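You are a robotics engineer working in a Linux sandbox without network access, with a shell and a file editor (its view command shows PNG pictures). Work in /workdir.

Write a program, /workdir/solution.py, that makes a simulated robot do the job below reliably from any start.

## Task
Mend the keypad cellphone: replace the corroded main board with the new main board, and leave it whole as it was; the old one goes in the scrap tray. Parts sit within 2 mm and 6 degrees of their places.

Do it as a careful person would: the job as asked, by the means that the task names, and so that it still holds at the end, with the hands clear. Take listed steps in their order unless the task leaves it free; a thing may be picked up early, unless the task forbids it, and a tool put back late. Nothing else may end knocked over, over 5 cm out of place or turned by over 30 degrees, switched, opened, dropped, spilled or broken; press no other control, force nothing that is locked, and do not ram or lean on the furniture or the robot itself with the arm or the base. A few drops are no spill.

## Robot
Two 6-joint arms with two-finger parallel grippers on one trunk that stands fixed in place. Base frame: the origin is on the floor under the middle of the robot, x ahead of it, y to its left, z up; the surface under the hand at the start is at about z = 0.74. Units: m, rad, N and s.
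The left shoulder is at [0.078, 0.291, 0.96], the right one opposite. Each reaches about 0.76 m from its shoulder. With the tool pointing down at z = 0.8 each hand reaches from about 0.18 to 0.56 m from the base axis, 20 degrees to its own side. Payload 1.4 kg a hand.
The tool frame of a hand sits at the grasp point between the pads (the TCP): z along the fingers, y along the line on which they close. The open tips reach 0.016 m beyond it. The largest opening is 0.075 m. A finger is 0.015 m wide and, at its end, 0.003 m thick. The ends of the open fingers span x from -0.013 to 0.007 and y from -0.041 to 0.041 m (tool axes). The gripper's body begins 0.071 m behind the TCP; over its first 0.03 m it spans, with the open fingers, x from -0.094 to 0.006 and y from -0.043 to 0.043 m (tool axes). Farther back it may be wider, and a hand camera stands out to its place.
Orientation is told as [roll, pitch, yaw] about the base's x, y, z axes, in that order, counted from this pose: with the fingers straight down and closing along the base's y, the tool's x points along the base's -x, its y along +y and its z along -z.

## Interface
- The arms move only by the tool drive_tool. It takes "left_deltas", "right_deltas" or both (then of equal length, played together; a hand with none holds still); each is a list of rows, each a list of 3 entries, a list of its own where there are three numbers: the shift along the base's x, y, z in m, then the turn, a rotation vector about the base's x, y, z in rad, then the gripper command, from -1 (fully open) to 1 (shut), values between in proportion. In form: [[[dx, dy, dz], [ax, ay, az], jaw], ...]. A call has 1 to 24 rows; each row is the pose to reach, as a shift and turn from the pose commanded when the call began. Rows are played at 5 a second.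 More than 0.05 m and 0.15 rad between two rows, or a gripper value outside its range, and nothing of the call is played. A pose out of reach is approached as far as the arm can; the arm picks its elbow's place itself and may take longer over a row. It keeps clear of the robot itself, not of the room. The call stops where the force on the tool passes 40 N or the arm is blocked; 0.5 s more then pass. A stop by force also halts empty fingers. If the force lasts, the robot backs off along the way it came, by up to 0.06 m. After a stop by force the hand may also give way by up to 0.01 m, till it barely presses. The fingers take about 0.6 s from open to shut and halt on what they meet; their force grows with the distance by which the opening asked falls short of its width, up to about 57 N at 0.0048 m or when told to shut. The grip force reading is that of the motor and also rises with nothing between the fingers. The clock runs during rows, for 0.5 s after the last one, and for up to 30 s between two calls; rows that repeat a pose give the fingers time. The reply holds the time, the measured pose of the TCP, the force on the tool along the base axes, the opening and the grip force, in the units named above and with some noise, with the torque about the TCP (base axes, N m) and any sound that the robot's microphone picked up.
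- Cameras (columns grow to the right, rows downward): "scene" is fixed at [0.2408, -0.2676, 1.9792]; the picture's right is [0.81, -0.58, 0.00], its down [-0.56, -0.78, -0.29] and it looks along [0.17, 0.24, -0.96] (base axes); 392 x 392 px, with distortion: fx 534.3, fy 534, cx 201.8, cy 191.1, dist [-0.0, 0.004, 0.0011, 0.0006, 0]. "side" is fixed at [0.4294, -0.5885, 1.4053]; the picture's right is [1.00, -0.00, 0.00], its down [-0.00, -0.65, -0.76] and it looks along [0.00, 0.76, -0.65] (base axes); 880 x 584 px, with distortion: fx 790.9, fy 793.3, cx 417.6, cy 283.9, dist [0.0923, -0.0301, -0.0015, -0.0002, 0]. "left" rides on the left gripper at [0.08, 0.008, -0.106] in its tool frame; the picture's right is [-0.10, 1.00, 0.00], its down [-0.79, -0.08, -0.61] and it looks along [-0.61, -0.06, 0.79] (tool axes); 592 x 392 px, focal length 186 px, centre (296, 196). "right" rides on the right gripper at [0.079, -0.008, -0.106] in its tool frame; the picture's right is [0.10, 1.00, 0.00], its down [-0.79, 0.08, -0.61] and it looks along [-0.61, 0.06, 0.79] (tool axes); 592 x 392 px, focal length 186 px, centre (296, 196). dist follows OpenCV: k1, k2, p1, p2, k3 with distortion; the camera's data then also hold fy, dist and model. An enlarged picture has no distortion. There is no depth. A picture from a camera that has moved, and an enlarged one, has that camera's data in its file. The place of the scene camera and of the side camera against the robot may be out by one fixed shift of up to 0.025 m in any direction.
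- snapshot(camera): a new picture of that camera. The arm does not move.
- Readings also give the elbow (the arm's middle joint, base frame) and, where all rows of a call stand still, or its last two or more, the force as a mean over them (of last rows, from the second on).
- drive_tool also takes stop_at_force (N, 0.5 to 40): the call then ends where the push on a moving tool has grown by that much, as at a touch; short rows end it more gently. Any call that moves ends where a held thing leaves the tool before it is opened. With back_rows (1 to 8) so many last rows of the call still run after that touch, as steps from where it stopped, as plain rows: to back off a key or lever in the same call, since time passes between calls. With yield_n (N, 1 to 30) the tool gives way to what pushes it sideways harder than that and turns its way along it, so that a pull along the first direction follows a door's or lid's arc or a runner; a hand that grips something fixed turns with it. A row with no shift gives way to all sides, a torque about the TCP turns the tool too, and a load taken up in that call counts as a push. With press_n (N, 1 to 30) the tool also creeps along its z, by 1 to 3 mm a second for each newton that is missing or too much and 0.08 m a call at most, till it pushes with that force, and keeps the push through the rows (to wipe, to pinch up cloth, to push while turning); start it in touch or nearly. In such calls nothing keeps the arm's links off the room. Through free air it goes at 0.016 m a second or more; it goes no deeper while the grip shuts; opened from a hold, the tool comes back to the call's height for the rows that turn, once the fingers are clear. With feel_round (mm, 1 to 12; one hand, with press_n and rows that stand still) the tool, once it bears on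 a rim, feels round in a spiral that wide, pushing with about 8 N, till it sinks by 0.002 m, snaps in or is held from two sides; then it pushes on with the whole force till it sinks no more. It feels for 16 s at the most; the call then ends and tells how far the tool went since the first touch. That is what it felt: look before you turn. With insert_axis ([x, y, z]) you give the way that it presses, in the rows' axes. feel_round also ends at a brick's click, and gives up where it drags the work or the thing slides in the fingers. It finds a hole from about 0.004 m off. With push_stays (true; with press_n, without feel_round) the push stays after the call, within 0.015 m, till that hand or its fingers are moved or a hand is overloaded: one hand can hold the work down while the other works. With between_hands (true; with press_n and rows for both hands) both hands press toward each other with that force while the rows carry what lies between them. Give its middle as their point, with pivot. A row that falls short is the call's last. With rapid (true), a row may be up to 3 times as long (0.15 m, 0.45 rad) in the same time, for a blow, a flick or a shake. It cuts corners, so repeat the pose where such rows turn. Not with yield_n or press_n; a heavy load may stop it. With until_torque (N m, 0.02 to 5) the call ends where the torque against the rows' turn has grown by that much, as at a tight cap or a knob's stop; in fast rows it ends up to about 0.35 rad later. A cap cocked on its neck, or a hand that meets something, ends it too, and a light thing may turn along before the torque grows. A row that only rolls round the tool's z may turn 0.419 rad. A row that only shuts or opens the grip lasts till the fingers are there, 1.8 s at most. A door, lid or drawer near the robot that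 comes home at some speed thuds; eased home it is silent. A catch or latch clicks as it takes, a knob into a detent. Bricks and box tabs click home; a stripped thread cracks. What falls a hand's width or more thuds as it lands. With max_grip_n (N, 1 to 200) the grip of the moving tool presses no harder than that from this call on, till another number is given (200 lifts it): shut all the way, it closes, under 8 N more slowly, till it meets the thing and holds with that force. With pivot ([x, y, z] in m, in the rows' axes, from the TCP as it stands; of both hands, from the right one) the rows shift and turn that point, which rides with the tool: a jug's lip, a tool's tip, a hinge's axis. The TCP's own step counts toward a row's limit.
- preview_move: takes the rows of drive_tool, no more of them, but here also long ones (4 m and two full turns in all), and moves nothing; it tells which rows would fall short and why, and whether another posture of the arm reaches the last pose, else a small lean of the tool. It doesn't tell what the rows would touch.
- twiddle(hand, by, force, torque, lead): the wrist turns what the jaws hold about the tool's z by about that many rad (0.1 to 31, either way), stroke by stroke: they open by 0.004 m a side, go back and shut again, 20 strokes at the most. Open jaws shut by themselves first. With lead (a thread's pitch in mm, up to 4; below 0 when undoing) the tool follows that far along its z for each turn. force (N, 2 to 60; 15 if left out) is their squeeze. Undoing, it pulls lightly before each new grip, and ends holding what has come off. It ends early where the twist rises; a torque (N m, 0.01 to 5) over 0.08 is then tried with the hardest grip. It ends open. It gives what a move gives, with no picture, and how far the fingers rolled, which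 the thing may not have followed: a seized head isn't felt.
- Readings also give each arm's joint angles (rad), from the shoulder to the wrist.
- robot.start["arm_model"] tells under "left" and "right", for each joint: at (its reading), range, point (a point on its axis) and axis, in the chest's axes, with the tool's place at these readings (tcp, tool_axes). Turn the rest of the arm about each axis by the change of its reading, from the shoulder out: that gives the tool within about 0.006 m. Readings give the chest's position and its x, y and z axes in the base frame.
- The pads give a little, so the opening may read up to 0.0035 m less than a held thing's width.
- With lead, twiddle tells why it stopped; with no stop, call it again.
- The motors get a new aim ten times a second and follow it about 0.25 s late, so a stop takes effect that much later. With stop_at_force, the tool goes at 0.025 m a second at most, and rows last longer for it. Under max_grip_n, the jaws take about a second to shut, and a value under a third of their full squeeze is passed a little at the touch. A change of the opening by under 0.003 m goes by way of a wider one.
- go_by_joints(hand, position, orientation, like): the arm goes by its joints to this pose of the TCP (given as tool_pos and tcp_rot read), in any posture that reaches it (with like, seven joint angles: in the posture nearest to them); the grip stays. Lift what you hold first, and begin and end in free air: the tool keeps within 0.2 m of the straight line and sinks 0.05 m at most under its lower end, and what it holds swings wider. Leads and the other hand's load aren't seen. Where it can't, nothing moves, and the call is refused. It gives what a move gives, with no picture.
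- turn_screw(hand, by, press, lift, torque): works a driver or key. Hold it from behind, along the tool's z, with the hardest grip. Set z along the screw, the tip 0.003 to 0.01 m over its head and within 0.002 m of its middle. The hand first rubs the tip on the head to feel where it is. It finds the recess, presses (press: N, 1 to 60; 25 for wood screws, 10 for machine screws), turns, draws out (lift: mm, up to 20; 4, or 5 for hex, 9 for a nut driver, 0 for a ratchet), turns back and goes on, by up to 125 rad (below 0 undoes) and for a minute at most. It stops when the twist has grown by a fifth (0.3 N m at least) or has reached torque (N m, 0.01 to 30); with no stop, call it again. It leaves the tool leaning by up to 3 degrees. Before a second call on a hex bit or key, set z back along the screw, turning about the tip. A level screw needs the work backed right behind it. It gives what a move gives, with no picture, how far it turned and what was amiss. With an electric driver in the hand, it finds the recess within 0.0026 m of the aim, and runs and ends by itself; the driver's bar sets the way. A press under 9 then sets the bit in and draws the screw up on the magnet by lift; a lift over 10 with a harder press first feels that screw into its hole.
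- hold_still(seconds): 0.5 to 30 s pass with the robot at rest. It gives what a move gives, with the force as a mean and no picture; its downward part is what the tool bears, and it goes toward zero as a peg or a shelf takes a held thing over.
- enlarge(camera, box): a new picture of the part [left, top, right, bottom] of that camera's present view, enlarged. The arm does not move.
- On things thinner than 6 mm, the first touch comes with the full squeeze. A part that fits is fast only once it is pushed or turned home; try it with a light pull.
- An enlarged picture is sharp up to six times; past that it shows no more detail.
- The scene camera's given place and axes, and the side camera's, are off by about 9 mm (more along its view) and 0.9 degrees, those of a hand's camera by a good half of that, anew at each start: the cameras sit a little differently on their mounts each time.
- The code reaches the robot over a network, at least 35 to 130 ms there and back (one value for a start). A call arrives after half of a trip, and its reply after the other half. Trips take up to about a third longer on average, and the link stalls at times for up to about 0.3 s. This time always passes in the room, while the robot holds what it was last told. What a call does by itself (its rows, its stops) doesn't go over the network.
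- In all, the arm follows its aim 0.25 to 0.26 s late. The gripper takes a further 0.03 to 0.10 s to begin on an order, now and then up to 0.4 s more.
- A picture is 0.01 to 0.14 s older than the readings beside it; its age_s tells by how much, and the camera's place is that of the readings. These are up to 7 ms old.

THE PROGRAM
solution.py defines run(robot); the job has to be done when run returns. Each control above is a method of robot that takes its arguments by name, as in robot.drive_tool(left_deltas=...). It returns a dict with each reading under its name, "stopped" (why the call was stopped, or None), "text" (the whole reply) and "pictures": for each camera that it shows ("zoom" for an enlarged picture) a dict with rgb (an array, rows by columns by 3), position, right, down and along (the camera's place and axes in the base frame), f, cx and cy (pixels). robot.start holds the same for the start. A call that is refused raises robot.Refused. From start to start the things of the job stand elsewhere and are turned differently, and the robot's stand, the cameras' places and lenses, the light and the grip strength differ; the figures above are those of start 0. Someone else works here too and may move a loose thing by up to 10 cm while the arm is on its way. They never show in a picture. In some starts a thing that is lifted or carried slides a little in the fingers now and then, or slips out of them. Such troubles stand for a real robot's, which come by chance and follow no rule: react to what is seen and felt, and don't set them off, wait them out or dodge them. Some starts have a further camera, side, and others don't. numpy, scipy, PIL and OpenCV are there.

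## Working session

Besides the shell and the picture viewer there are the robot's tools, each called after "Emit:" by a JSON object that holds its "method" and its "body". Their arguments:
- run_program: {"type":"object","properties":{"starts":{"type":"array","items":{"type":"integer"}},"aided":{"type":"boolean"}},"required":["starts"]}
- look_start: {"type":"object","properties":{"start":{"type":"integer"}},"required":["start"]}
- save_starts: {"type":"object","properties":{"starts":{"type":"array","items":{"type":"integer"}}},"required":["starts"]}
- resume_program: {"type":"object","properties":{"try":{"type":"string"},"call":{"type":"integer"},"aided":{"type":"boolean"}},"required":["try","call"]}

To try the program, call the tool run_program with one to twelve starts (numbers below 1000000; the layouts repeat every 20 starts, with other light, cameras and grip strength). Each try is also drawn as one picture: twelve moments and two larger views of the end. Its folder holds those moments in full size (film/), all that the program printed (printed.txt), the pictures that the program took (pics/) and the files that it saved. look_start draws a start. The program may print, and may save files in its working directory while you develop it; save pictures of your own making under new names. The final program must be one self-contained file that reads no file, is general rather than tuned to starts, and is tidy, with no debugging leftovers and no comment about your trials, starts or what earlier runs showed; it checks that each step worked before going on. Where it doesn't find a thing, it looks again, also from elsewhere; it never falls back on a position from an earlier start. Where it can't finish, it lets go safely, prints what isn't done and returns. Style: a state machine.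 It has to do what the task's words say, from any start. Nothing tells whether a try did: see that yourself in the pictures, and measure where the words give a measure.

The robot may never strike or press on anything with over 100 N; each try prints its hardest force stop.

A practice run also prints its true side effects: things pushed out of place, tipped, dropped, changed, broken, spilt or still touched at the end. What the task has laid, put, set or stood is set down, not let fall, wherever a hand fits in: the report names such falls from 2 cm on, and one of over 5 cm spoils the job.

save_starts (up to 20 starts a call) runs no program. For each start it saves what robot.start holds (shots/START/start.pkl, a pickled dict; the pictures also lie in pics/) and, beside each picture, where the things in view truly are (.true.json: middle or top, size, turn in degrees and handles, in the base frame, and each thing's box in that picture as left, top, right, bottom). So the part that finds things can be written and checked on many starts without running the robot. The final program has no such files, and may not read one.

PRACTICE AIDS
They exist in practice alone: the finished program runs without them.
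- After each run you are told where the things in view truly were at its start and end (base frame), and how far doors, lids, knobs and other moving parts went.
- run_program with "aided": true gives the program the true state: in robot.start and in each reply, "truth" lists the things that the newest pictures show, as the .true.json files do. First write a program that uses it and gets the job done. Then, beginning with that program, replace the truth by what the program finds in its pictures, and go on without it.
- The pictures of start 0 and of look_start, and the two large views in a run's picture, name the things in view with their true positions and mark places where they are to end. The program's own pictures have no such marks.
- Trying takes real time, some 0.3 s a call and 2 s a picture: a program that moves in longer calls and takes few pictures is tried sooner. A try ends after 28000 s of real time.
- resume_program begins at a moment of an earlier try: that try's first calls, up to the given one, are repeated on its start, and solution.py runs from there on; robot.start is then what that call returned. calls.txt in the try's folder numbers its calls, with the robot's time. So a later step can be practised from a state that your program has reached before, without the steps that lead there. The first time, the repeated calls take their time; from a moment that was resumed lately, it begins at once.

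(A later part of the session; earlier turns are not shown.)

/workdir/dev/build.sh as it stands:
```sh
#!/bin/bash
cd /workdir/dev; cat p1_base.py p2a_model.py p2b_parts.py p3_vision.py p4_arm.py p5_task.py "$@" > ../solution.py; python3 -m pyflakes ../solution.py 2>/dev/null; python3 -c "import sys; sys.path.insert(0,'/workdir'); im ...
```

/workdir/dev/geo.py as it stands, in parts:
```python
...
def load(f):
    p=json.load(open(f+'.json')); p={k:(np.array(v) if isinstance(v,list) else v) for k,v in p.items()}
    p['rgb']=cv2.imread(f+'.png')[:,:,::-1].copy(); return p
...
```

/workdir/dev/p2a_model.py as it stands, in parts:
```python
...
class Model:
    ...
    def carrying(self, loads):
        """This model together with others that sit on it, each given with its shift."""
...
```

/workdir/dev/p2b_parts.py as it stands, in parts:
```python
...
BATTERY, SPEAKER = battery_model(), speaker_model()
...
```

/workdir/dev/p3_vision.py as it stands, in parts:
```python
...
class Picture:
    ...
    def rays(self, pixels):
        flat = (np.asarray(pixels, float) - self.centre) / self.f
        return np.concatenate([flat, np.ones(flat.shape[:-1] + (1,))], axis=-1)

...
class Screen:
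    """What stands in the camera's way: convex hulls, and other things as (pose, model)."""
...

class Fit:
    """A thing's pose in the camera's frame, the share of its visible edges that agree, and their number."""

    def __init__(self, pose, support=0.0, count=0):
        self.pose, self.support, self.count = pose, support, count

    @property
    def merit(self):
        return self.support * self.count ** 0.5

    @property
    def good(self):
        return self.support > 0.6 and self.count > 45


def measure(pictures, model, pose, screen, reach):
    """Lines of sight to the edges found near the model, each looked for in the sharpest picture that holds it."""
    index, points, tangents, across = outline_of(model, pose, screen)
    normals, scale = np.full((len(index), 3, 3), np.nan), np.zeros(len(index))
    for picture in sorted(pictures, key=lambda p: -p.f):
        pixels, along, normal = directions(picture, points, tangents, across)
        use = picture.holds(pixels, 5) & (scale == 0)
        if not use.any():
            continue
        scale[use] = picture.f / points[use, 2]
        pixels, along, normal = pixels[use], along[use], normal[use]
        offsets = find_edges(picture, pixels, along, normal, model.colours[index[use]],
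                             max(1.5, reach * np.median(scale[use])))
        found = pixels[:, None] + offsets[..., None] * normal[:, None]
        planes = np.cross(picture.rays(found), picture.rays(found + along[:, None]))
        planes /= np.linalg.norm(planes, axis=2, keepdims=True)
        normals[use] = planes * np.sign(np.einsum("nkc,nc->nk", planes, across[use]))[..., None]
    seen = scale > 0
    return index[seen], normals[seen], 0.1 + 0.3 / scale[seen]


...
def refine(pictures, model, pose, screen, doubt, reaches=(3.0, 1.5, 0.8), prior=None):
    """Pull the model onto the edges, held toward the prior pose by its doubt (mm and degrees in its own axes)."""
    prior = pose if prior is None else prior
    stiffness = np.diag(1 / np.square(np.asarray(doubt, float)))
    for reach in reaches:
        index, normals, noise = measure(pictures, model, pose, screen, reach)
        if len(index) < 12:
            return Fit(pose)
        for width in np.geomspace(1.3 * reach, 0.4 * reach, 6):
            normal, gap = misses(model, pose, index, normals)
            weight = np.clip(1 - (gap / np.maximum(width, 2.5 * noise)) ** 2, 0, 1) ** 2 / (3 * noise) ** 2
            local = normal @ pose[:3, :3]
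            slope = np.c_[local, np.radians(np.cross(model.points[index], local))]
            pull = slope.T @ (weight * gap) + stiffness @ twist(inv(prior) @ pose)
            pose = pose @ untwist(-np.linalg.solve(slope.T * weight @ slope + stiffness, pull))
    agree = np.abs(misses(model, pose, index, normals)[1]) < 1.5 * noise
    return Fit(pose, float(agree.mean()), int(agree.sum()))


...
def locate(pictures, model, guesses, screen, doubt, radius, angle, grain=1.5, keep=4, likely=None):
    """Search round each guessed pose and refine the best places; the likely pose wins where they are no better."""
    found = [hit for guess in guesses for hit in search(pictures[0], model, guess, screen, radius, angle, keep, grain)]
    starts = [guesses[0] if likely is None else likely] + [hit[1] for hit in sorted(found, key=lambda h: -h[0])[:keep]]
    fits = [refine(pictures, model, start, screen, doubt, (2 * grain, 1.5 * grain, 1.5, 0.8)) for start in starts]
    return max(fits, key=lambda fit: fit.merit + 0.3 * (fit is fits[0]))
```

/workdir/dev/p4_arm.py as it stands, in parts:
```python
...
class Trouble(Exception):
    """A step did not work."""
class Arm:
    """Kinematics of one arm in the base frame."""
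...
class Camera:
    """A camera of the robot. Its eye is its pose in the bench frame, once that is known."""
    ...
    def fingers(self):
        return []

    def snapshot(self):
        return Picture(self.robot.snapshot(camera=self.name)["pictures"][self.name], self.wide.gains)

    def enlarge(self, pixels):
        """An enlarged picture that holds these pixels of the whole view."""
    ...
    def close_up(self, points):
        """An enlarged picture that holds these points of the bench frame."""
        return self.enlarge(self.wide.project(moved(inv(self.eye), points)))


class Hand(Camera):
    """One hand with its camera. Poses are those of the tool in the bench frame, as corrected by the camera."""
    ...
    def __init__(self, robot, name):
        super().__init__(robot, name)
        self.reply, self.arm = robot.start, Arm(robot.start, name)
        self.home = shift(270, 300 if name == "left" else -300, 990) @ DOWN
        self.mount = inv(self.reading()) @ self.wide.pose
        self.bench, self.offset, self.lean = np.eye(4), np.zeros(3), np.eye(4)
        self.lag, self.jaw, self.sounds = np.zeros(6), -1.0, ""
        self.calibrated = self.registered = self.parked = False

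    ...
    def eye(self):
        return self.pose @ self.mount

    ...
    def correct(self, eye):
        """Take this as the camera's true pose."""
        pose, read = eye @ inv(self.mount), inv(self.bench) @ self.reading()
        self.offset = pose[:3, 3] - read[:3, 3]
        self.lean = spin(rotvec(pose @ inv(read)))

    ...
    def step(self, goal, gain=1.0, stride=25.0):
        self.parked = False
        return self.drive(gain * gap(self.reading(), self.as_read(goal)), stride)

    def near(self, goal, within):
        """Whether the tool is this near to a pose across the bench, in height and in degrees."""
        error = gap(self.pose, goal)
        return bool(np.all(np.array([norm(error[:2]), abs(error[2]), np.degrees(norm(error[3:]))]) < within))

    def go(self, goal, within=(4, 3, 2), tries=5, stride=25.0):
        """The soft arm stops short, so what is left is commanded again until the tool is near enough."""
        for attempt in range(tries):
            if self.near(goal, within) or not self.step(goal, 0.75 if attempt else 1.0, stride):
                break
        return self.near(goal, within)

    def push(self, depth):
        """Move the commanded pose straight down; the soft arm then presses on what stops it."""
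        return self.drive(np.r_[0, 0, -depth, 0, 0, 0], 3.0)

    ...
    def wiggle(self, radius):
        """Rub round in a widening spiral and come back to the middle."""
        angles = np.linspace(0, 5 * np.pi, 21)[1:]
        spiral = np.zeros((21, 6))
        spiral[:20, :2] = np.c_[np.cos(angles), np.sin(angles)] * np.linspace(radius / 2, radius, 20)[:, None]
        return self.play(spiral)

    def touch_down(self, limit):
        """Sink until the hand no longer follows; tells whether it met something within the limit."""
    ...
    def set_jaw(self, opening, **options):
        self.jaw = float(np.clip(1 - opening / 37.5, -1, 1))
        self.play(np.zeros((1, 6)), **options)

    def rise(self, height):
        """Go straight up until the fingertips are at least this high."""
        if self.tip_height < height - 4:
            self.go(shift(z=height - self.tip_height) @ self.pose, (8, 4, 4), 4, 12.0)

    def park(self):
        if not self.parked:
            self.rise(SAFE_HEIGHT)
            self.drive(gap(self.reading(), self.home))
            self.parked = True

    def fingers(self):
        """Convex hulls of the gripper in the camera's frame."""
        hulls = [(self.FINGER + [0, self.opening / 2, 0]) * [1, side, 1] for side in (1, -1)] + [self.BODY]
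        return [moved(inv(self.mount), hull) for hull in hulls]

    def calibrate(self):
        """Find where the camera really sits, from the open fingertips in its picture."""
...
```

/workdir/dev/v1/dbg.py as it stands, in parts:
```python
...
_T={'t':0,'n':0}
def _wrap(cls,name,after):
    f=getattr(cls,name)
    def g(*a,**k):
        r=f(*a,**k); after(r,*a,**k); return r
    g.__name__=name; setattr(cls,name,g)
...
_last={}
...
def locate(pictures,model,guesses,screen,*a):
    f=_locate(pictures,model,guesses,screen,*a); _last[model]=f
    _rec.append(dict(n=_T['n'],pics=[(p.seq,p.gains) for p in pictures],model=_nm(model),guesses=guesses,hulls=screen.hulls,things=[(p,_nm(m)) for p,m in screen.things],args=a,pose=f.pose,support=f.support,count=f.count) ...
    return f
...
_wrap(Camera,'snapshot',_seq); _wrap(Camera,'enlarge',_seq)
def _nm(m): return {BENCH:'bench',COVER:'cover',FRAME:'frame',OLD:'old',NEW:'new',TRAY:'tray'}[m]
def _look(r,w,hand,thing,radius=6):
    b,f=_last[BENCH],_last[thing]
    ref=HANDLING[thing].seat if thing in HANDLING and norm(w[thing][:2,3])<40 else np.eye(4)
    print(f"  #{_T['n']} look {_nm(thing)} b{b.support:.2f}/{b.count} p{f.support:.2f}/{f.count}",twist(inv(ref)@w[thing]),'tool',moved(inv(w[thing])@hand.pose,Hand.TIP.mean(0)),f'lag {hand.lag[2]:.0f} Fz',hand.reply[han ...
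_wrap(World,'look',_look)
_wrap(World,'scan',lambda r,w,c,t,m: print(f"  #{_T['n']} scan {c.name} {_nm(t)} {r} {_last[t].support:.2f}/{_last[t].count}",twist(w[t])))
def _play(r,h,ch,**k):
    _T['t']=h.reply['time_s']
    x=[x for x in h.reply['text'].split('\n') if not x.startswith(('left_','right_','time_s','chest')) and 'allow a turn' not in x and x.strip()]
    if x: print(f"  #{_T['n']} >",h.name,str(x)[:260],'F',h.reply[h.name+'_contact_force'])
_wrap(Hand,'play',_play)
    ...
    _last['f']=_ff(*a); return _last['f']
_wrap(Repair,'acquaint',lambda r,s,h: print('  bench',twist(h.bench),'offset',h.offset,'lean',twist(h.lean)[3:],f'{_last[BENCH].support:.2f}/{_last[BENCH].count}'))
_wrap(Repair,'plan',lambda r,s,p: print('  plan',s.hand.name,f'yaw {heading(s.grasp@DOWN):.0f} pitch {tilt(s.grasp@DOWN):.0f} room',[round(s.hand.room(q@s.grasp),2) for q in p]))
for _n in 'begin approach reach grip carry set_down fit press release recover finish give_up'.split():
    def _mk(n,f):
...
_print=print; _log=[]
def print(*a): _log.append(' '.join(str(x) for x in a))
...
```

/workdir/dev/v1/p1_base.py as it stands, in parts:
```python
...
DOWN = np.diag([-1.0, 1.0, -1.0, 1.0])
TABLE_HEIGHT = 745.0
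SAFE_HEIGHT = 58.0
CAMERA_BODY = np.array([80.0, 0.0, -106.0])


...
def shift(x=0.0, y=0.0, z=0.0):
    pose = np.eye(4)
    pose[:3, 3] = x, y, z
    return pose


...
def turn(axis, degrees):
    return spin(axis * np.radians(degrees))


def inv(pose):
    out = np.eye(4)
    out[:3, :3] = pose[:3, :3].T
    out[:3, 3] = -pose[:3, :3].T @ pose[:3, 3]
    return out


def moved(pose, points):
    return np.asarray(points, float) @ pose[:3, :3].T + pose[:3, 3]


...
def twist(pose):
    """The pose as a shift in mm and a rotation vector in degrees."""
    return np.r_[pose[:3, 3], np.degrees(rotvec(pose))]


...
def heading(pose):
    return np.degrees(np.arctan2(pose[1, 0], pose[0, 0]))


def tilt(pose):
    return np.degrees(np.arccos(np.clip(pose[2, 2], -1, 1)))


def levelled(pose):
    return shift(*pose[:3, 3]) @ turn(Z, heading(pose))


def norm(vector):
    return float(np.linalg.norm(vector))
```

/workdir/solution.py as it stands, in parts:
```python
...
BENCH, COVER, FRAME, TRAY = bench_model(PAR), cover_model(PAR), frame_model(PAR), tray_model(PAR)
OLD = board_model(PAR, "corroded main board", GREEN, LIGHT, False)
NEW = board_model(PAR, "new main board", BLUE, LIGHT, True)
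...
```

```bash
cd /workdir/dev; cat > p5_world.py <<'E'


# ---------------------------------------------------------------- what is where

# seat: the part's pose in the phone, or in the frame for a rider; guide: the height over the seat at which it meets
# the part below; play: how far off it still goes in; handle: where the fingertips go; widths: the grip for each yaw.
Handling = namedtuple("Handling", "seat guide play handle widths")
BOARD_HANDLING = Handling(shift(-0.2, 0.4, 24), 5.0, 1.3, (0, 18, 2.0), {90: 26, 0: 20, -90: 26, 180: 20})
HANDLING = {
    COVER: Handling(shift(0, -0.2, 24.1), 11.5, 1.0, (0, 0, 4.5), {90: 54, -90: 54}),
    SPEAKER: Handling(shift(0, 45, 2.7), 4.0, 0.8, (0, 0, 4.5), {90: 22, 0: 16, -90: 22, 180: 16}),
    BATTERY: Handling(shift(0, -23.2, 2.7), 4.0, 0.8, (0, 0, 2.5), {90: 34, -90: 34}),
    FRAME: Handling(shift(0, 0.5, 24.6), 7.0, 0.8, (0, 16, 2.6), {90: 47, -90: 47}),
    NEW: BOARD_HANDLING,
    OLD: BOARD_HANDLING,
}
RIDERS = (BATTERY, SPEAKER)
STACK = (NEW, FRAME, BATTERY, SPEAKER, COVER)
LATCHING = (FRAME, COVER)


def misfit(part, pose, seat):
    """How far a part's corners are beside their places at the most, and how far above them at the least and most."""
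    corners = part.corners(np.eye(4))[::2]
    error = moved(inv(seat) @ pose, corners) - corners
    return np.abs(error[:, :2]).max(), error[:, 2].min(), error[:, 2].max()


def overlap(thing, pose, other, other_pose, margin=0.0):
    """Whether two things overlap as seen from above, the first with a margin round it."""
    outlines = [cv2.convexHull(corners[:, :2].astype(np.float32))
                for corners in (thing.corners(pose, margin), other.corners(other_pose))]
    return cv2.intersectConvexConvex(*outlines)[0] > 5


def find_phone(camera):
    """The holder's pose in the base frame and the camera's pose beside it, from the orange cover; None if not seen."""
    picture = camera.snapshot()
    hue, saturation, value = cv2.split(cv2.cvtColor(np.clip(picture.rgb / 255, 0, 1), cv2.COLOR_RGB2HSV))
    orange = (hue > 10) & (hue < 42) & (saturation > 0.5) & (value > 0.2)
    _, _, stats, middles = cv2.connectedComponentsWithStats(orange.astype(np.uint8))
    blobs = []
    for area, middle in zip(stats[1:, cv2.CC_STAT_AREA], middles[1:]):
        ray = picture.pose[:3, :3] @ picture.rays(middle)
        depth = (TABLE_HEIGHT + 39 - picture.pose[2, 3]) / min(ray[2], -0.1)
        share = area * (depth / picture.f) ** 2 / (COVER.size[0] * COVER.size[1])
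        if 0.25 < share < 3:
            blobs.append((abs(np.log(share)), middle, depth, picture.pose[:3, 3] + depth * ray))
    for _, middle, depth, point in sorted(blobs, key=lambda blob: blob[0])[:4]:
        close = camera.enlarge(middle + np.array([[-1, -1], [1, 1]]) * 120 * picture.f / depth)
        guess = inv(picture.pose) @ shift(*point - 15 * Z)
        cover = locate([close], COVER, [guess], Screen(camera.fingers()), (20, 20, 20, 2, 2, 20), 35, 180, 2.0, 6)
        screen = Screen(camera.fingers(), [(cover.pose, COVER)])
        holder = refine([close], BENCH, cover.pose @ inv(HANDLING[COVER].seat), screen, (3, 3, 3, 1, 1, 1))
        if cover.good and holder.plausible:
            pose = picture.pose @ holder.pose
            pose[:3, 3] += (pose[:3, 3] - picture.pose[:3, 3]) * (
                (TABLE_HEIGHT - pose[2, 3]) / (pose[2, 3] - picture.pose[2, 3]))
            return levelled(pose), inv(holder.pose)
    return None


class World:
    """Where the things are in the bench frame, whose origin is under the middle of the phone.

    The battery and the loudspeaker ride in their bays of the frame, unless they have been shaken out.
    """

    def __init__(self):
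        self.lying = {BENCH: np.eye(4), TRAY: shift(255), NEW: shift(135, 0, 7)}
        self.lying.update({part: HANDLING[part].seat for part in (OLD, FRAME, COVER)})
        self.held = self.hand = self.grip = None
        self.overseers = []

    def __getitem__(self, thing):
        if thing is self.held:
            return self.hand.pose @ self.grip
        return self.seat(thing) if self.riding(thing) else self.lying[thing]

    def __setitem__(self, thing, pose):
        self.lying[thing] = shift(z=-pose[2, 3]) @ levelled(pose) if thing is TRAY else pose
        if thing is self.held:
            self.grip = inv(self.hand.pose) @ pose
        elif thing in RIDERS and self.in_seat(thing):
            del self.lying[thing]

    def riding(self, part):
        return part not in self.lying

    def model(self, thing):
        if thing is not FRAME:
            return thing
        return FRAME.carrying([(rider, HANDLING[rider].seat[:3, 3]) for rider in RIDERS if self.riding(rider)])

    def seat(self, part):
        """Where a part belongs; the frame has to pass over the can of the board below it."""
        seat = HANDLING[part].seat
        if part in RIDERS:
            seat = self[FRAME] @ seat
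        if part is SPEAKER and not self.riding(part) and abs(heading(inv(seat) @ self[part])) > 90:
            seat = seat @ turn(Z, 180)
        if part is FRAME:
            seat = shift(*np.clip(self[NEW] - HANDLING[NEW].seat, -1, 1)[:2, 3]) @ seat
        return seat

    def in_seat(self, part):
        beside, _, above = misfit(part, self[part], self.seat(part))
        return beside < 1.7 and above < 1.7

    def in_tray(self, part):
        corners = part.corners(inv(self[TRAY]) @ self[part])[::2]
        return bool(np.all(np.abs(corners[:, :2]) < TRAY.size[:2] / 2) and np.ptp(corners[:, 2]) < 16)

    def take(self, hand, part):
        self.lying[part] = self[part]
        self.held, self.hand, self.grip = part, hand, inv(hand.pose) @ self[part]

    def leave(self):
        if self.held:
            self.lying[self.held], self.held = self[self.held], None

    def lose(self):
        """The held part has fallen onto what lies under it."""
        part, pose = self.held, levelled(self[self.held])
        pose[2, 3] = min(pose[2, 3], self.top(pose[:3, 3], 0, part))
        self.lying[part], self.held = pose, None

    def top(self, point, margin, but):
        """The height of the highest thing within a margin round a point."""
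        height = 0.0
        for thing in self.lying:
            local = moved(inv(self[thing]), point)
            for low, high in thing.boxes if thing is not but else ():
                if np.all((local > low - margin)[:2] & (local < high + margin)[:2]):
                    height = max(height, moved(self[thing], [*np.clip(local, low, high)[:2], high[2]])[2])
        return height

    def screen(self, camera, but):
        view = inv(camera.eye)
        return Screen(camera.fingers(),
                      [(view @ self[thing], self.model(thing)) for thing in self.lying if thing is not but])

    def register(self, hand, pictures, radius):
        """Correct the hand's pose by the holder as its camera sees it, trying other heights if the fit is poor."""
        view, screen = inv(hand.eye), self.screen(hand, BENCH)
        doubt = np.array([1, 1, 1, 0.3, 0.3, 0.3]) * min(radius, 12)
        fit = Fit(view)
        for lifts in ([0], [-1, 1, -2, 2]):
            if fit.support < 0.78:
                guesses = [view @ shift(z=lift * (2.5 + radius / 6)) for lift in lifts]
                other = locate(pictures, BENCH, guesses, screen, doubt, radius + 4, radius / 8, 1.5 + radius / 50)
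                fit = other if other.merit > fit.merit + 0.3 else fit
        if fit.good:
            hand.correct(inv(fit.pose))
        return fit.good

    def glimpse(self, camera, pictures, thing, radius):
        """The best fit of a thing within a radius of where it was."""
        screen, guess = self.screen(camera, thing), inv(camera.eye) @ self[thing]
        return locate(pictures, self.model(thing), [guess], screen, (5, 5, 5, 4, 4, 4), radius, radius / 2)

    def sight(self, camera, pictures, thing, radius):
        fit = self.glimpse(camera, pictures, thing, radius)
        if fit.good:
            self[thing] = camera.eye @ fit.pose
        return fit

    def look(self, hand, thing, radius=6):
        """Locate the hand, where it has the holder in view, and a thing that should be about where it was."""
        area, distance = thing.corners(self[thing], radius), abs(self[thing][0, 3])
        if distance < 40 and thing not in RIDERS:
            pictures = [hand.close_up(np.vstack([area, BENCH.corners(np.eye(4), 3)]))]
        else:
            pictures = [hand.close_up(area)] + ([hand.snapshot()] if distance < 210 else [])
        if distance < 210:
            self.register(hand, pictures[::-1], radius)
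        return self.sight(hand, pictures, thing, radius)

    def scan(self, camera, thing, middle):
        """Search for a thing at any heading and height round a point, then confirm it in a close-up."""
        before = self[thing]
        picture = camera.close_up(thing.corners(shift(*middle), 110))
        guesses = [inv(camera.eye) @ shift(*middle, height) for height in ((0,) if thing is TRAY else (3, 14, 27))]
        fit = locate([picture], self.model(thing), guesses, self.screen(camera, thing), (9, 9, 9, 7, 7, 7), 125, 180,
                     min(3.0, thing.size[0] / 14), 8, inv(camera.eye) @ before)
        if fit.count > 25:
            self[thing] = camera.eye @ fit.pose
            if self.sight(camera, [camera.close_up(thing.corners(self[thing], 20))], thing, 8).good:
                return True
        self.lying[thing] = before
        return False

    def muster(self, hand):
        """Check that the riders are still in their bays; tells whether they are."""
        pictures = [hand.close_up(FRAME.corners(self[FRAME], 6))]
        riders = list(filter(self.riding, RIDERS))
        for rider in riders:
            if not self.sight(hand, pictures, rider, 4).good:
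                self.lying[rider] = self[rider]
        return all(map(self.riding, riders))
E
cat > p6_task.py <<'E'


# ---------------------------------------------------------------- the job

WAITING_SPOTS = [shift(-110, 0, 7), shift(-190, 5), shift(-265, 5), shift(-190, -80), shift(135, 0, 7)]
SMALL_SPOTS = [shift(-85, -110), shift(-140, -110), shift(0, -120), shift(85, -110)]


def grasp_pose(part, yaw, pitch):
    """The tool's pose in the part's frame, with the lowest corner of the fingertips at the handle's height."""
    pose = turn(Z, yaw) @ turn(Y, -pitch) @ DOWN
    tip = moved(pose, Hand.TIP)
    pose[:3, 3] = np.array(HANDLING[part].handle) - [*tip.mean(axis=0)[:2], tip[:, 2].min()]
    return pose


class Repair:
    """The state machine: each state is a method that returns the next state."""
    SETBACKS, APPROACHES = 16, 70

    def __init__(self, robot):
        self.robot, self.world = robot, World()
        self.hands = [Hand(robot, "left"), Hand(robot, "right")]
        self.hand = self.part = self.purpose = self.place = self.grasp = self.width = None
        self.clicked, self.checked = set(), set()
        self.setbacks, self.approaches, self.deeper = 0, 0, dict.fromkeys(HANDLING, 0.0)

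    def run(self):
        state = self.begin
        while state:
            try:
                state = state()
            except (Trouble, self.robot.Refused) as trouble:
                print(f"{state.__name__}: {trouble}")
                self.setbacks += 1
                state = None if state == self.give_up else self.recover

    # planning

    def hindrance(self, part, place):
        """The topmost loose part that lies on this one or on the place that it is to go to."""
        world = self.world
        loose = [other for other in STACK if other is not part and other not in self.checked and not world.riding(other)]
        for other in sorted(loose, key=lambda other: -other.corners(world[other])[:, 2].mean()):
            higher = other.corners(world[other])[:, 2].mean() > part.corners(world[part])[:, 2].mean()
            if (higher and overlap(part, world[part], other, world[other])
                    or place is not None and overlap(part, place, other, world[other], 3)):
                return other
        return None

    def free_spots(self, part):
        """Places where a part can wait with room for the fingers; the rests are kept for flat parts."""
        world = self.world
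        spots = SMALL_SPOTS if part in RIDERS else [spot for spot in WAITING_SPOTS if part is not COVER or not spot[2, 3]]
        return [spot for spot in spots if not any(
            overlap(part, spot, other, world[other], 14) for other in world.lying if other is not part)]

    def places(self):
        """Where the part may go, the best place first."""
        if self.purpose == "clear":
            return self.free_spots(self.part)
        if self.purpose == "fit":
            return [self.world.seat(self.part)]
        tray = self.world[TRAY]
        return [tray @ turn(Z, 180 * (abs(heading(tray)) > 90)) @ shift(-10, -9, 4)]

    def room(self, hand, tool):
        """The arm's room at a pose of the tool; below 0 where the camera or the gripper would hit something."""
        camera, body = moved(tool, CAMERA_BODY), moved(tool, Hand.BODY)
        clear = camera[2] - 16 > self.world.top(camera, 25, self.part)
        return hand.room(tool) if clear and np.all(body[:, 1] < LEAFLET_FOOT + 0.3 * body[:, 2]) else -1.0

    def plan(self, places):
        """Choose the hand and grasp that serve the part at all these places with the fingers most upright."""
        options = [(abs(pitch) + 3 * (yaw != 90), hand, grasp_pose(self.part, yaw, pitch), width)
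                   for hand in self.hands for yaw, width in HANDLING[self.part].widths.items()
                   for pitch in range(-18, 58, 3)]
        lowest = np.inf
        for cost, hand, grasp, width in sorted(options, key=lambda option: option[0]):
            room = np.inf if cost < lowest else -1
            for tool in [shift(z=lift) @ place @ grasp for place in places for lift in (0, 32)]:
                room = min(room, self.room(hand, tool)) if room > 0.02 else room
            cost += max(0, 1 - room / 0.16) * (24 if cost < 20 else 6)
            if room > 0.02 and cost < lowest:
                self.hand, self.grasp, self.width, lowest = hand, grasp, width, cost
        return lowest < np.inf

    def plan_move(self):
        """Choose a place and a grasp; a part that lies too far round is first turned part of the way."""
        part, start = self.part, self.world[self.part]
        for self.place in self.places():
            if self.plan([start, self.place]):
                return
        self.purpose = "clear"
        for share in (0, 0.5):
            for spot in self.free_spots(part):
                self.place = spot @ turn(Z, share * heading(start))
                if norm((self.place - start)[:3].ravel() * np.tile([60, 60, 60, 1], 3)) > 25:
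                    if self.plan([start, self.place]):
                        return
        raise Trouble(f"no hand can move the {part.name}")

    def carry_height(self):
        return self.world.seat(self.part)[2, 3] + HANDLING[self.part].guide + 11 if self.part in RIDERS else (
            HANDLING[self.part].seat[2, 3] + HANDLING[self.part].guide + 11)

    # looking

    def acquaint(self, hand):
        """Calibrate a hand's camera and find the holder with it, from well above the phone."""
        for aside, back in ((0, 40), (40, 70), (-40, 70), (0, 110)):
            self.overlook(hand, (aside, -back))
            if (hand.calibrated or hand.calibrate()) and self.world.register(hand, [hand.snapshot()], 55):
                for other in self.hands:
                    if not other.registered:
                        other.offset = hand.offset
                hand.registered = True
                return
        raise Trouble(f"the {hand.name} camera doesn't make out its fingers and the holder")

    def overlook(self, hand, point):
        """Take a hand high over a point, or as near to it as the arm allows."""
        views = [shift(point[0], point[1] - back, 105) @ turn(Z, 90) @ turn(Y, -pitch) @ DOWN
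                 for back in (0, 50, 100) for pitch in range(0, 45, 5)]
        view = next((view for view in views if hand.room(view) > 0.05), None)
        if view is not None:
            self.make_way(hand)
            hand.rise(SAFE_HEIGHT)
            hand.go(view, (10, 10, 5), 2)

    def make_way(self, hand):
        for other in self.hands:
            if other is not hand:
                other.park()

    def find(self, thing):
        """Locate a thing from where the hand is, then from higher up, then with the hand out of the way."""
        world, hand = self.world, self.hand
        middle = world[thing][:2, 3]
        fit = world.look(hand, thing, 12)
        if fit.good and fit.support > 0.78 or world.scan(hand, thing, middle):
            return
        self.overlook(hand, middle - (0, 40))
        world.register(hand, [hand.snapshot()], 12)
        if world.scan(hand, thing, middle):
            return
        hand.park()
        if not any(world.scan(camera, thing, spot) for spot in (middle, (0, -20), (200, -20), (-200, -20))
                   for camera in world.overseers):
            raise Trouble(f"the {thing.name} isn't found")

    def holding(self):
        return self.world.held is not None and abs(self.hand.opening - self.width) < 3.5

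    def check_hold(self):
        if not self.holding():
            self.world.lose()
            raise Trouble(f"the {self.part.name} slipped out of the fingers")

    def watch_held(self):
        """Locate the held part, which may have slid in the fingers."""
        self.check_hold()
        for radius in (6, 16):
            fit = self.world.look(self.hand, self.part, radius)
            if fit.good or fit.plausible and self.purpose != "fit":
                return
        raise Trouble(f"the {self.part.name} isn't seen in the fingers")

    def check_below(self):
        """Make sure that what the held part is to cover is still in its seat."""
        world = self.world
        for part in {FRAME: (NEW,), COVER: (FRAME, *RIDERS)}.get(self.part, ()):
            fit = world.glimpse(self.hand, [self.hand.close_up(part.corners(world[part], 10))], part, 4)
            if fit.seen > 30 and fit.support < 0.35:
                self.checked -= set(STACK[STACK.index(part):])
                raise Trouble(f"the {part.name} isn't in its seat")

    # moving

    def hoist(self):
        """Raise the held part straight up until all of it clears everything; tells whether it got there."""
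        hand, world, part = self.hand, self.world, self.part
        height = max(self.carry_height(), world.top(world[part][:3, 3], 40, part) + 8)
        for _ in range(4):
            if part.corners(world[part])[:, 2].min() > height - 5:
                return True
            raised = levelled(world[part])
            raised[2, 3] = height
            hand.go(raised @ inv(world.grip), (5, 2.5, 2.5), 3, 5.0)
            self.watch_held()
        return False

    def over(self, place):
        """Carry the held part to over a place."""
        self.hand.go(shift(z=self.carry_height() - place[2, 3]) @ place @ inv(self.world.grip), (4, 3, 2), 3, 18.0)

    def put_aside(self):
        """Set down what is held and take the hand up."""
        hand, world, part = self.hand, self.world, self.part
        if self.holding():
            hand.go(shift(z=max(0, self.carry_height() - world[part][2, 3])) @ hand.pose, (5, 3, 3), 4, 5.0)
            spots = [spot for spot in self.free_spots(part) if self.room(hand, spot @ inv(world.grip)) > 0]
            if spots:
                self.over(min(spots, key=lambda spot: norm((spot - world[part])[:2, 3])))
            if self.holding():
                hand.touch_down(70)
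        if world.held and not self.holding():
            world.lose()
        world.leave()
        if not hand.parked:
            hand.set_jaw(max(hand.opening, self.width) + 12)
            hand.rise(SAFE_HEIGHT)

    # states

    def begin(self):
        for hand in self.hands:
            hand.park()
        fixed = [Camera(self.robot, name) for name in ("scene", "side") if name in self.robot.start["pictures"]]
        bench = None
        for camera in fixed + self.hands:
            found = find_phone(camera) if camera in fixed or bench is None else None
            if found:
                bench = found[0] if bench is None else bench
                if camera in fixed:
                    camera.eye = found[1]
                    self.world.overseers.append(camera)
        if bench is None:
            raise Trouble("the phone isn't seen")
        for hand in self.hands:
            hand.bench = bench
        for thing in (TRAY, NEW):
            any(self.world.scan(camera, thing, self.world[thing][:2, 3]) for camera in self.world.overseers)
        return self.decide

    def decide(self):
        """Choose the next part to move: whatever hinders the part that is due is cleared away first."""
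        self.approaches += 1
        self.part = next((part for part in (OLD, *STACK) if part not in self.checked), None)
        if self.part is None:
            return self.finish
        if self.approaches > self.APPROACHES:
            return self.give_up
        self.purpose = "scrap" if self.part is OLD else "fit"
        if self.part is OLD and self.world.in_tray(OLD):
            return self.inspect_tray
        hindrance = self.hindrance(self.part, self.places()[0])
        for _ in STACK:
            if hindrance:
                self.part, self.purpose, hindrance = hindrance, "clear", self.hindrance(hindrance, None)
        return self.approach

    def approach(self):
        """Hover over the part and look at it; this also checks a part that has just been fitted."""
        part, world = self.part, self.world
        before = world[part]
        checking = self.purpose == "fit" and world.in_seat(part) and (part in self.clicked or part not in LATCHING)
        if not (checking and self.plan([before])):
            self.plan_move()
        hand, hover = self.hand, shift(z=32) @ levelled(before) @ self.grasp
        self.make_way(hand)
        if not hand.registered:
            self.acquaint(hand)
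        if not hand.near(hover, (20, 60, 12)):
            hand.rise(SAFE_HEIGHT)
            hand.go(shift(z=max(0, SAFE_HEIGHT - moved(hover, Hand.TIP)[:, 2].min())) @ hover, (8, 8, 4), 2)
        hand.go(hover)
        self.find(part)
        if not hand.near(shift(z=32) @ world[part] @ self.grasp, (20, 16, 10 + tilt(world[part]))):
            return self.decide
        if part is FRAME and not world.muster(hand) or world.riding(part) and self.purpose == "clear":
            return self.decide
        if checking and world.in_seat(part):
            self.checked |= {part, *filter(world.riding, RIDERS if part is FRAME else ())}
        return self.decide if checking else self.reach

    def reach(self):
        """Lower the open fingers round the part's handle, first to just over it."""
        hand, part, world = self.hand, self.part, self.world
        hand.set_jaw(self.width + 16)
        for height, within in ((part.size[2] + 3, (1.5, 2.5, 1.2)), (0, (1.5, 1.0, 1.2))):
            grasp = shift(z=height - self.deeper[part]) @ self.grasp
            for _ in range(5):
                hand.go(world[part] @ grasp, within, 4, 6.0)
                if not world.look(hand, part).plausible:
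                    raise Trouble(f"the {part.name} is lost from sight")
                if hand.near(world[part] @ grasp, np.array(within) * 1.5):
                    break
            else:
                raise Trouble(f"the fingers don't get round the {part.name}")
        return self.grip

    def grip(self):
        hand, part, world = self.hand, self.part, self.world
        hand.push(2 if part in (OLD, NEW) else -2)
        hand.set_jaw(0, max_grip_n=30)
        if abs(hand.opening - self.width) > 2.5:
            self.deeper[part] += 1.5 * np.sign(self.width - hand.opening)
            raise Trouble(f"the fingers closed to {hand.opening:.0f} mm on the {part.name}")
        world.look(hand, part)
        if part in LATCHING and moved(inv(world[part]) @ hand.pose, Hand.TIP)[:, 2].min() < 0.5:
            self.deeper[part] -= 1
            raise Trouble(f"the fingers are too deep on the {part.name}")
        world.take(hand, part)
        self.clicked.discard(part)
        return self.carry

    def carry(self):
        """Take the part over its place; the height is checked again just before it comes over the phone."""
        world, part = self.world, self.part
        if not self.hoist():
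            raise Trouble(f"the {part.name} doesn't come up")
        side = world[part][0, 3]
        if self.purpose == "fit" and abs(side) > 90:
            self.over(shift(np.sign(side) * 68) @ self.place)
            self.watch_held()
            self.hoist()
            self.check_below()
        for _ in range(3):
            self.over(self.place)
            self.watch_held()
            if self.purpose != "scrap":
                return self.fit if self.purpose == "fit" else self.set_down
            if not any(world.scan(camera, TRAY, world[TRAY][:2, 3]) for camera in [self.hand] + world.overseers):
                break
            self.place = self.places()[0]
            if norm((self.place - world[part])[:2, 3]) < 20:
                return self.set_down
        raise Trouble("the scrap tray isn't under the hand")

    def set_down(self):
        hand, world = self.hand, self.world
        hand.go(shift(z=9) @ self.place @ inv(world.grip), (3, 3, 1.5), 3, 8.0)
        self.check_hold()
        if not hand.touch_down(25):
            raise Trouble(f"the {self.part.name} meets no ground")
        return self.release

    def fit(self):
        """Lower the part by sight while it is over its seat, and rub round where it catches on a rim."""
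        hand, part, world = self.hand, self.part, self.world
        seat, guide, play = self.place, *HANDLING[part][1:3]
        hand.lag, hand.sounds = np.zeros(6), ""
        last, wiggles = np.eye(4), 0
        for _ in range(26):
            pose = world[part]
            beside, lowest, highest = misfit(part, pose, seat)
            height = pose[2, 3] - seat[2, 3]
            if beside < 1.5 and highest < 3.0:
                return self.press
            if beside > play + 2.5 and lowest < guide + 0.5:
                hand.push(lowest - guide - 6)
            elif hand.lag[2] < -6.5 and beside < play + 0.8 and wiggles < 5:
                wiggles += 1
                hand.wiggle(1.6 + 0.5 * wiggles)
            else:
                free = beside < play or height < guide - 3 or abs(height - guide) < 1.2 and beside < play + 0.8
                sink = min(height + 1, 3.5) if free else np.clip(0.6 * (lowest - guide - 2.5), 0, 4)
                sink = min(sink, (8 if beside < play + 0.8 else 3) + hand.lag[2])
                gain = 1.4 if norm((pose - last)[:2, 3]) < 0.35 and beside < 2.5 else 0.8
                hand.step(shift(z=height - sink / gain) @ seat @ inv(world.grip), gain)
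            last = pose
            self.watch_held()
        raise Trouble(f"the {part.name} doesn't go into its seat")

    def press(self):
        hand, part = self.hand, self.part
        for depth in (16, 28) if part in LATCHING else (8,):
            hand.press(depth)
            if "snap" in hand.sounds or "click" in hand.sounds:
                self.clicked.add(part)
                break
        else:
            self.deeper[part] -= 0.7 * (part in LATCHING)
        return self.release

    def release(self):
        hand = self.hand
        self.world.leave()
        hand.sounds = ""
        hand.set_jaw(self.width + 12)
        hand.rise(hand.tip_height + 28)
        if "pop" in hand.sounds:
            self.clicked.discard(self.part)
        return self.decide

    def inspect_tray(self):
        """See that the corroded board lies in the tray, with one camera for both."""
        world, hand = self.world, self.hand
        if world.overseers:
            hand.park()
        for camera in world.overseers + [self.hands[1]]:
            if camera in self.hands:
                self.overlook(camera, world[TRAY][:2, 3] - (0, 30))
            if all(world.scan(camera, thing, world[TRAY][:2, 3]) for thing in (TRAY, OLD)):
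                if world.in_tray(OLD):
                    self.checked.add(OLD)
                return self.decide
        self.find(OLD)
        raise Trouble("the corroded board isn't seen in the tray")

    def recover(self):
        """After a setback: put down what is held, get clear, and go on from what is where."""
        if self.setbacks > self.SETBACKS:
            return self.give_up
        if self.hand is None:
            return self.begin
        self.put_aside()
        return self.decide

    def finish(self):
        """Take the hands away, and look once more into the tray."""
        world = self.world
        for hand in self.hands:
            hand.park()
        for camera in world.overseers:
            if all(world.scan(camera, thing, world[TRAY][:2, 3]) for thing in (TRAY, OLD)) and not world.in_tray(OLD):
                self.checked.discard(OLD)
                return self.inspect_tray
        print("The phone has its new main board and is closed; the corroded board is in the scrap tray.")
        return None

    def give_up(self):
        print("Not done:", ", ".join(f"{part.name} not in place" for part in (OLD, *STACK) if part not in self.checked))
        if self.hand:
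            self.put_aside()
            self.hand.park()


def run(robot):
    Repair(robot).run()
E
rm p5_task.py; cat build.sh; sed -i 's/p5_task.py/p5_world.py p6_task.py/' build.sh
python3 - <<'E'
s=open('p3_vision.py').read()
a=s.index('class Fit:'); b=s.index('def measure(')
s=s[:a]+'''class Fit:
    """A thing's pose in the camera's frame, with the number of edge points in view and of those that agree."""

    def __init__(self, pose, seen=0, count=0):
        self.pose, self.seen, self.count = pose, seen, count
        self.support = count / max(seen, 1)
        self.merit = self.support * count ** 0.5
        self.good = self.support > 0.6 and count > 45
        self.plausible = self.support > 0.4 and count > 25


'''+s[b:]
s=s.replace("return Fit(pose, float(agree.mean()), int(agree.sum()))","return Fit(pose, len(agree), int(agree.sum()))")
open('p3_vision.py','w').write(s)
s=open('p1_base.py').read()
s=s.replace("SAFE_HEIGHT = 58.0\n","SAFE_HEIGHT = 58.0\nLEAFLET_FOOT = 135.0\n")
open('p1_base.py','w').write(s)
s=open('p4_arm.py').read()
s=s.replace('shift(270, 300 if name == "left" else -300, 990)','shift(230, 330 if name == "left" else -330, 990)')
open('p4_arm.py','w').write(s)
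s=open('dbg.py').read()
s=s.replace("def _nm(m): return {BENCH:'bench',COVER:'cover',FRAME:'frame',OLD:'old',NEW:'new',TRAY:'tray'}[m]",
"def _nm(m): return ('frame' if len(m.boxes)>3 else 'bare') if m.name==FRAME.name and m is not FRAME else {BENCH:'bench',COVER:'cover',FRAME:'frame',OLD:'old',NEW:'new',TRAY:'tray',BATTERY:'bat',SPEAKER:'spk'}[m]")
s=s.replace("_last[model]=f","_last[FRAME if model.name==FRAME.name else model]=f")
s=s.replace("b,f=_last[BENCH],_last[thing]","b,f=_last.pop('reg',Fit(0)),_last[thing]")
s=s.replace("ref=HANDLING[thing].seat if thing in HANDLING and norm(w[thing][:2,3])<40 else np.eye(4)","ref=w.seat(thing) if thing in HANDLING and norm(w[thing][:2,3])<(70 if thing in RIDERS else 40) else np.eye(4)")
s=s.replace("_wrap(World,'look',_look)","""_wrap(World,'look',_look)
def _reg(r,w,hand,p,rad):
    c=[x for x in _rec if x['n']==_T['n'] and x['model']=='bench']; x=max(c,key=lambda x:x['support']*x['count']**.5); _last['reg']=Fit(0,x['count']/max(x['support'],.01),x['count'])
_wrap(World,'register',_reg)
_wrap(World,'muster',lambda r,w,h: print(f"  #{_T['n']} muster {r}",[f"{_last[m].support:.2f}/{_last[m].count}" for m in RIDERS if m in _last],[twist(inv(w.seat(m))@h.eye@_last[m].pose) for m in RIDERS if m in _last]))
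_wrap(Repair,'check_below',lambda r,s: print(f"  #{_T['n']} below",[f"{_last[m].support:.2f}/{_last[m].count}" for m in {FRAME: (NEW,), COVER: (FRAME, *RIDERS)}.get(s.part, ())]))""")
s=s.replace("{_last[BENCH].support:.2f}/{_last[BENCH].count}","{_last[\"reg\"].support:.2f}/{_last[\"reg\"].count}")
s=s.replace("_wrap(Repair,'plan',lambda r,s,p: print(","_wrap(Repair,'plan',lambda r,s,p: r and print(")
s=s.replace("release recover","release inspect_tray recover")
open('dbg.py','w').write(s)
E
./build.sh dbg.py; python3 -c "
import ast;ast.parse(open('/workdir/solution.py').read())
exec(open('/workdir/solution.py').read())
import pickle
st=pickle.load(open('/workdir/shots/0/start.pkl','rb'))
for s,y in (('left',330),('right',-330)): _print(Arm(st,s).room(shift(230,y,990)@DOWN))
"; python3 --version
```

```text
#!/bin/bash
cd /workdir/dev; cat p1_base.py p2a_model.py p2b_parts.py p3_vision.py p4_arm.py p5_task.py "$@" > ../solution.py; python3 -m pyflakes ../solution.py 2>/dev/null; python3 -c "import sys; sys.path.insert(0,'/workdir'); import solution"
0.15766657004990758
0.1570570512555014
Python 3.13.15
```

```bash
cd /workdir/dev; python3 - <<'E'
def sub(f,*pairs):
    s=open(f).read()
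    for a,b in pairs:
        assert s.count(a)==1,(f,a,s.count(a)); s=s.replace(a,b)
    open(f,'w').write(s)
sub('p5_world.py',
('''# the part below; play: how far off it still goes in; handle: where the fingertips go; widths: the grip for each yaw.
Handling = namedtuple("Handling", "seat guide play handle widths")''',
'''# the part below; play: how far off it still goes in; lift: the height at which it is carried; handle: where the
# fingertips go; widths: the width of the grip for each yaw of the hand.
Handling = namedtuple("Handling", "seat guide play lift handle widths")'''),
("5.0, 1.3, (0","5.0, 1.3, 40, (0"),("11.5, 1.0, (0","11.5, 1.0, 46, (0"),("4.0, 0.8, (0, 0, 4.5)","4.0, 0.8, 44, (0, 0, 4.5)"),
("4.0, 0.8, (0, 0, 2.5)","4.0, 0.8, 44, (0, 0, 2.5)"),("7.0, 0.8, (0","7.0, 0.8, 41, (0"))
s=open('p6_task.py').read()
a=s.index('    def carry_height'); b=s.index('    # looking'); s=s[:a]+s[b:]
s=s.replace('self.carry_height()','HANDLING[self.part].lift')
a=s.index('        world = self.world\n        loose = '); b=s.index('    def free_spots')
s=s[:a]+'''        world, order = self.world, list(HANDLING)
        for other in order:
            if other in (part, OLD) or other in self.checked or world.riding(other):
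                continue
            higher = (world[other] - world[part])[2, 3] > (-3 if order.index(other) < order.index(part) else 3)
            if (higher and overlap(part, world[part], other, world[other])
                    or place is not None and overlap(part, place, other, world[other], 3)):
                return other
        return None

'''+s[b:]
open('p6_task.py','w').write(s)
sub('p6_task.py',
('''                if norm((self.place - start)[:3].ravel() * np.tile([60, 60, 60, 1], 3)) > 25:
                    if self.plan([start, self.place]):
                        return
''','''                if misfit(part, start, self.place)[0] > 25 and self.plan([start, self.place]):
                    return
'''),
('''        if checking and world.in_seat(part):''','''        if part is OLD and world.in_tray(OLD):
            self.checked.add(OLD)
            return self.decide
        if checking and world.in_seat(part):'''),
('''        for camera in world.overseers + [self.hands[1]]:
            if camera in self.hands:
                self.overlook(camera,''','''        for camera in world.overseers + [hand]:
            if camera is hand:
                self.overlook(hand,'''),
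('''                self.checked.discard(OLD)
                return self.inspect_tray''','''                self.checked.discard(OLD)
                return self.decide'''),
('''        hand.go(shift(z=9) @ self.place''','''        self.over(self.place)
        hand.go(shift(z=9) @ self.place'''),
("np.clip(0.6 * (lowest - guide - 2.5), 0, 4)","np.clip(0.6 * (lowest - guide - 2.5), 0, 5)"))
E
cat > ed.py <<'E'
def sub(f,*pairs):
    s=open('/workdir/dev/'+f).read()
    for a,b in pairs:
        assert s.count(a)==1,(f,a,s.count(a)); s=s.replace(a,b)
    open('/workdir/dev/'+f,'w').write(s)
E
./build.sh dbg.py
```

```text
(no output)
```

Emit:
{"method": "run_program", "body": {"starts": [21,22,24]}}

```text
start 21: the program ran to its end; ended at 1046 s after 1138 calls; force stops 0; side effects: none; picture: runs/018_start21/film.png
truly, at the start (base frame, m): new main board middle [0.528, -0.016, 0.76], turned -45.0 degrees; front shell middle [0.432, 0.08, 0.771], turned -45.0 degrees; orange back cover middle [0.432, 0.08, 0.78], turned -45.0 degrees; scrap top [0.612, -0.1, 0.752], turned -45.0 degrees; phone holder middle [0.432, 0.08, 0.758], turned -45.0 degrees; repair board middle [0.418, 0.066, 0.748], turned -45.0 degrees; scrap tray middle [0.612, -0.1, 0.76], turned -45.0 degrees; repair leaflet middle [0.607, 0.247, 0.873], turned -49.0 degrees
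truly, at the end (base frame, m): new main board middle [0.432, 0.08, 0.776], turned -45.0 degrees; keypad phone battery middle [0.416, 0.064, 0.779], turned -45.0 degrees; loudspeaker middle [0.352, -0.006, 0.752], turned -44.0 degrees; front shell middle [0.432, 0.08, 0.771], turned -45.0 degrees; inner frame middle [0.432, 0.08, 0.778], turned -45.0 degrees; orange back cover middle [0.302, 0.218, 0.756], turned -45.0 degrees; corroded main board middle [0.6, -0.102, 0.756], turned -45.0 degrees; scrap top [0.612, -0.1, 0.752], turned -45.0 degrees; phone holder middle [0.432, 0.08, 0.758], turned -45.0 degrees; repair board middle [0.418, 0.066, 0.748], turned -45.0 degrees; repair leaflet middle [0.607, 0.247, 0.873], turned -49.0 degrees
grip: the fingers closed to 0 mm on the loudspeaker
carry: the loudspeaker isn't seen in the fingers
carry: the loudspeaker isn't seen in the fingers
carry: the loudspeaker isn't seen in the fingers
carry: the loudspeaker isn't seen in the fingers
carry: the loudspeaker isn't seen in the fingers
carry: the loudspeaker isn't seen in the fingers
carry: the loudspeaker isn't seen in the fingers
carry: the loudspeaker isn't seen in the fingers
carry: the loudspeaker isn't seen in the fingers
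carry: the loudspeaker isn't seen in the fingers
carry: the loudspeaker isn't seen in the fingers
carry: the loudspeaker isn't seen in the fingers
carry: the loudspeaker isn't seen in the fingers
carry: the loudspeaker isn't seen in the fingers
carry: the loudspeaker isn't seen in the fingers
carry: the loudspeaker isn't seen in the fingers
Not done: loudspeaker not in place, back cover not in place

start 22: the program ran to its end; ended at 1058 s after 863 calls; force stops 0; side effects: none; picture: runs/018_start22/film.png
truly, at the start (base frame, m): new main board middle [0.598, 0.055, 0.76], turned -45.0 degrees; front shell middle [0.503, 0.151, 0.771], turned -45.0 degrees; orange back cover middle [0.503, 0.151, 0.78], turned -45.0 degrees; scrap top [0.683, -0.03, 0.752], turned -45.0 degrees; phone holder middle [0.503, 0.151, 0.758], turned -45.0 degrees; repair board middle [0.489, 0.136, 0.748], turned -45.0 degrees; repair leaflet middle [0.674, 0.319, 0.873], turned -48.0 degrees
truly, at the end (base frame, m): new main board middle [0.502, 0.151, 0.776], turned -45.0 degrees; keypad phone battery middle [0.442, 0.194, 0.758], turned -45.0 degrees; loudspeaker middle [0.475, 0.228, 0.756], turned -34.0 degrees; front shell middle [0.503, 0.151, 0.771], turned -45.0 degrees; inner frame middle [0.458, 0.21, 0.757], turned -45.0 degrees; orange back cover middle [0.373, 0.289, 0.756], turned -45.0 degrees; corroded main board middle [0.67, -0.026, 0.756], turned -45.0 degrees; scrap top [0.683, -0.03, 0.752], turned -45.0 degrees; phone holder middle [0.503, 0.151, 0.758], turned -45.0 degrees; repair board middle [0.489, 0.136, 0.748], turned -45.0 degrees
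carry: the inner frame slipped out of the fingers
carry: the corroded main board isn't seen in the fingers
carry: the corroded main board isn't seen in the fingers
carry: the corroded main board isn't seen in the fingers
carry: the corroded main board isn't seen in the fingers
approach: the loudspeaker isn't found
approach: the loudspeaker isn't found
approach: the loudspeaker isn't found
approach: the loudspeaker isn't found
approach: the loudspeaker isn't found
approach: the loudspeaker isn't found
approach: the loudspeaker isn't found
approach: the loudspeaker isn't found
approach: the loudspeaker isn't found
approach: the loudspeaker isn't found
approach: the loudspeaker isn't found
approach: the loudspeaker isn't found
Not done: inner frame not in place, battery not in place, loudspeaker not in place, back cover not in place

start 24: the program ran to its end; ended at 313 s after 285 calls; force stops 0; side effects: none; picture: runs/018_start24/film.png
truly, at the start (base frame, m): new main board middle [0.457, 0.055, 0.76], turned -45.0 degrees; front shell middle [0.361, 0.151, 0.771], turned -45.0 degrees; orange back cover middle [0.361, 0.151, 0.78], turned -45.0 degrees; scrap top [0.542, -0.029, 0.752], turned -45.0 degrees; phone holder middle [0.361, 0.151, 0.758], turned -45.0 degrees; repair board middle [0.347, 0.137, 0.748], turned -45.0 degrees; scrap tray middle [0.542, -0.029, 0.76], turned -45.0 degrees; repair leaflet middle [0.539, 0.315, 0.873], turned -48.0 degrees
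truly, at the end (base frame, m): new main board middle [0.361, 0.151, 0.776], turned -45.0 degrees; keypad phone battery middle [0.345, 0.134, 0.779], turned -45.0 degrees; loudspeaker middle [0.393, 0.182, 0.78], turned -44.0 degrees; front shell middle [0.361, 0.151, 0.771], turned -45.0 degrees; inner frame middle [0.361, 0.151, 0.778], turned -45.0 degrees; orange back cover middle [0.361, 0.151, 0.78], turned -45.0 degrees; corroded main board middle [0.531, -0.029, 0.756], turned -45.0 degrees; scrap top [0.542, -0.03, 0.752], turned -45.0 degrees; phone holder middle [0.361, 0.151, 0.758], turned -45.0 degrees; repair board middle [0.347, 0.137, 0.748], turned -45.0 degrees; repair leaflet middle [0.539, 0.315, 0.873], turned -48.0 degrees
The phone has its new main board and is closed; the corroded board is in the scrap tray.
```

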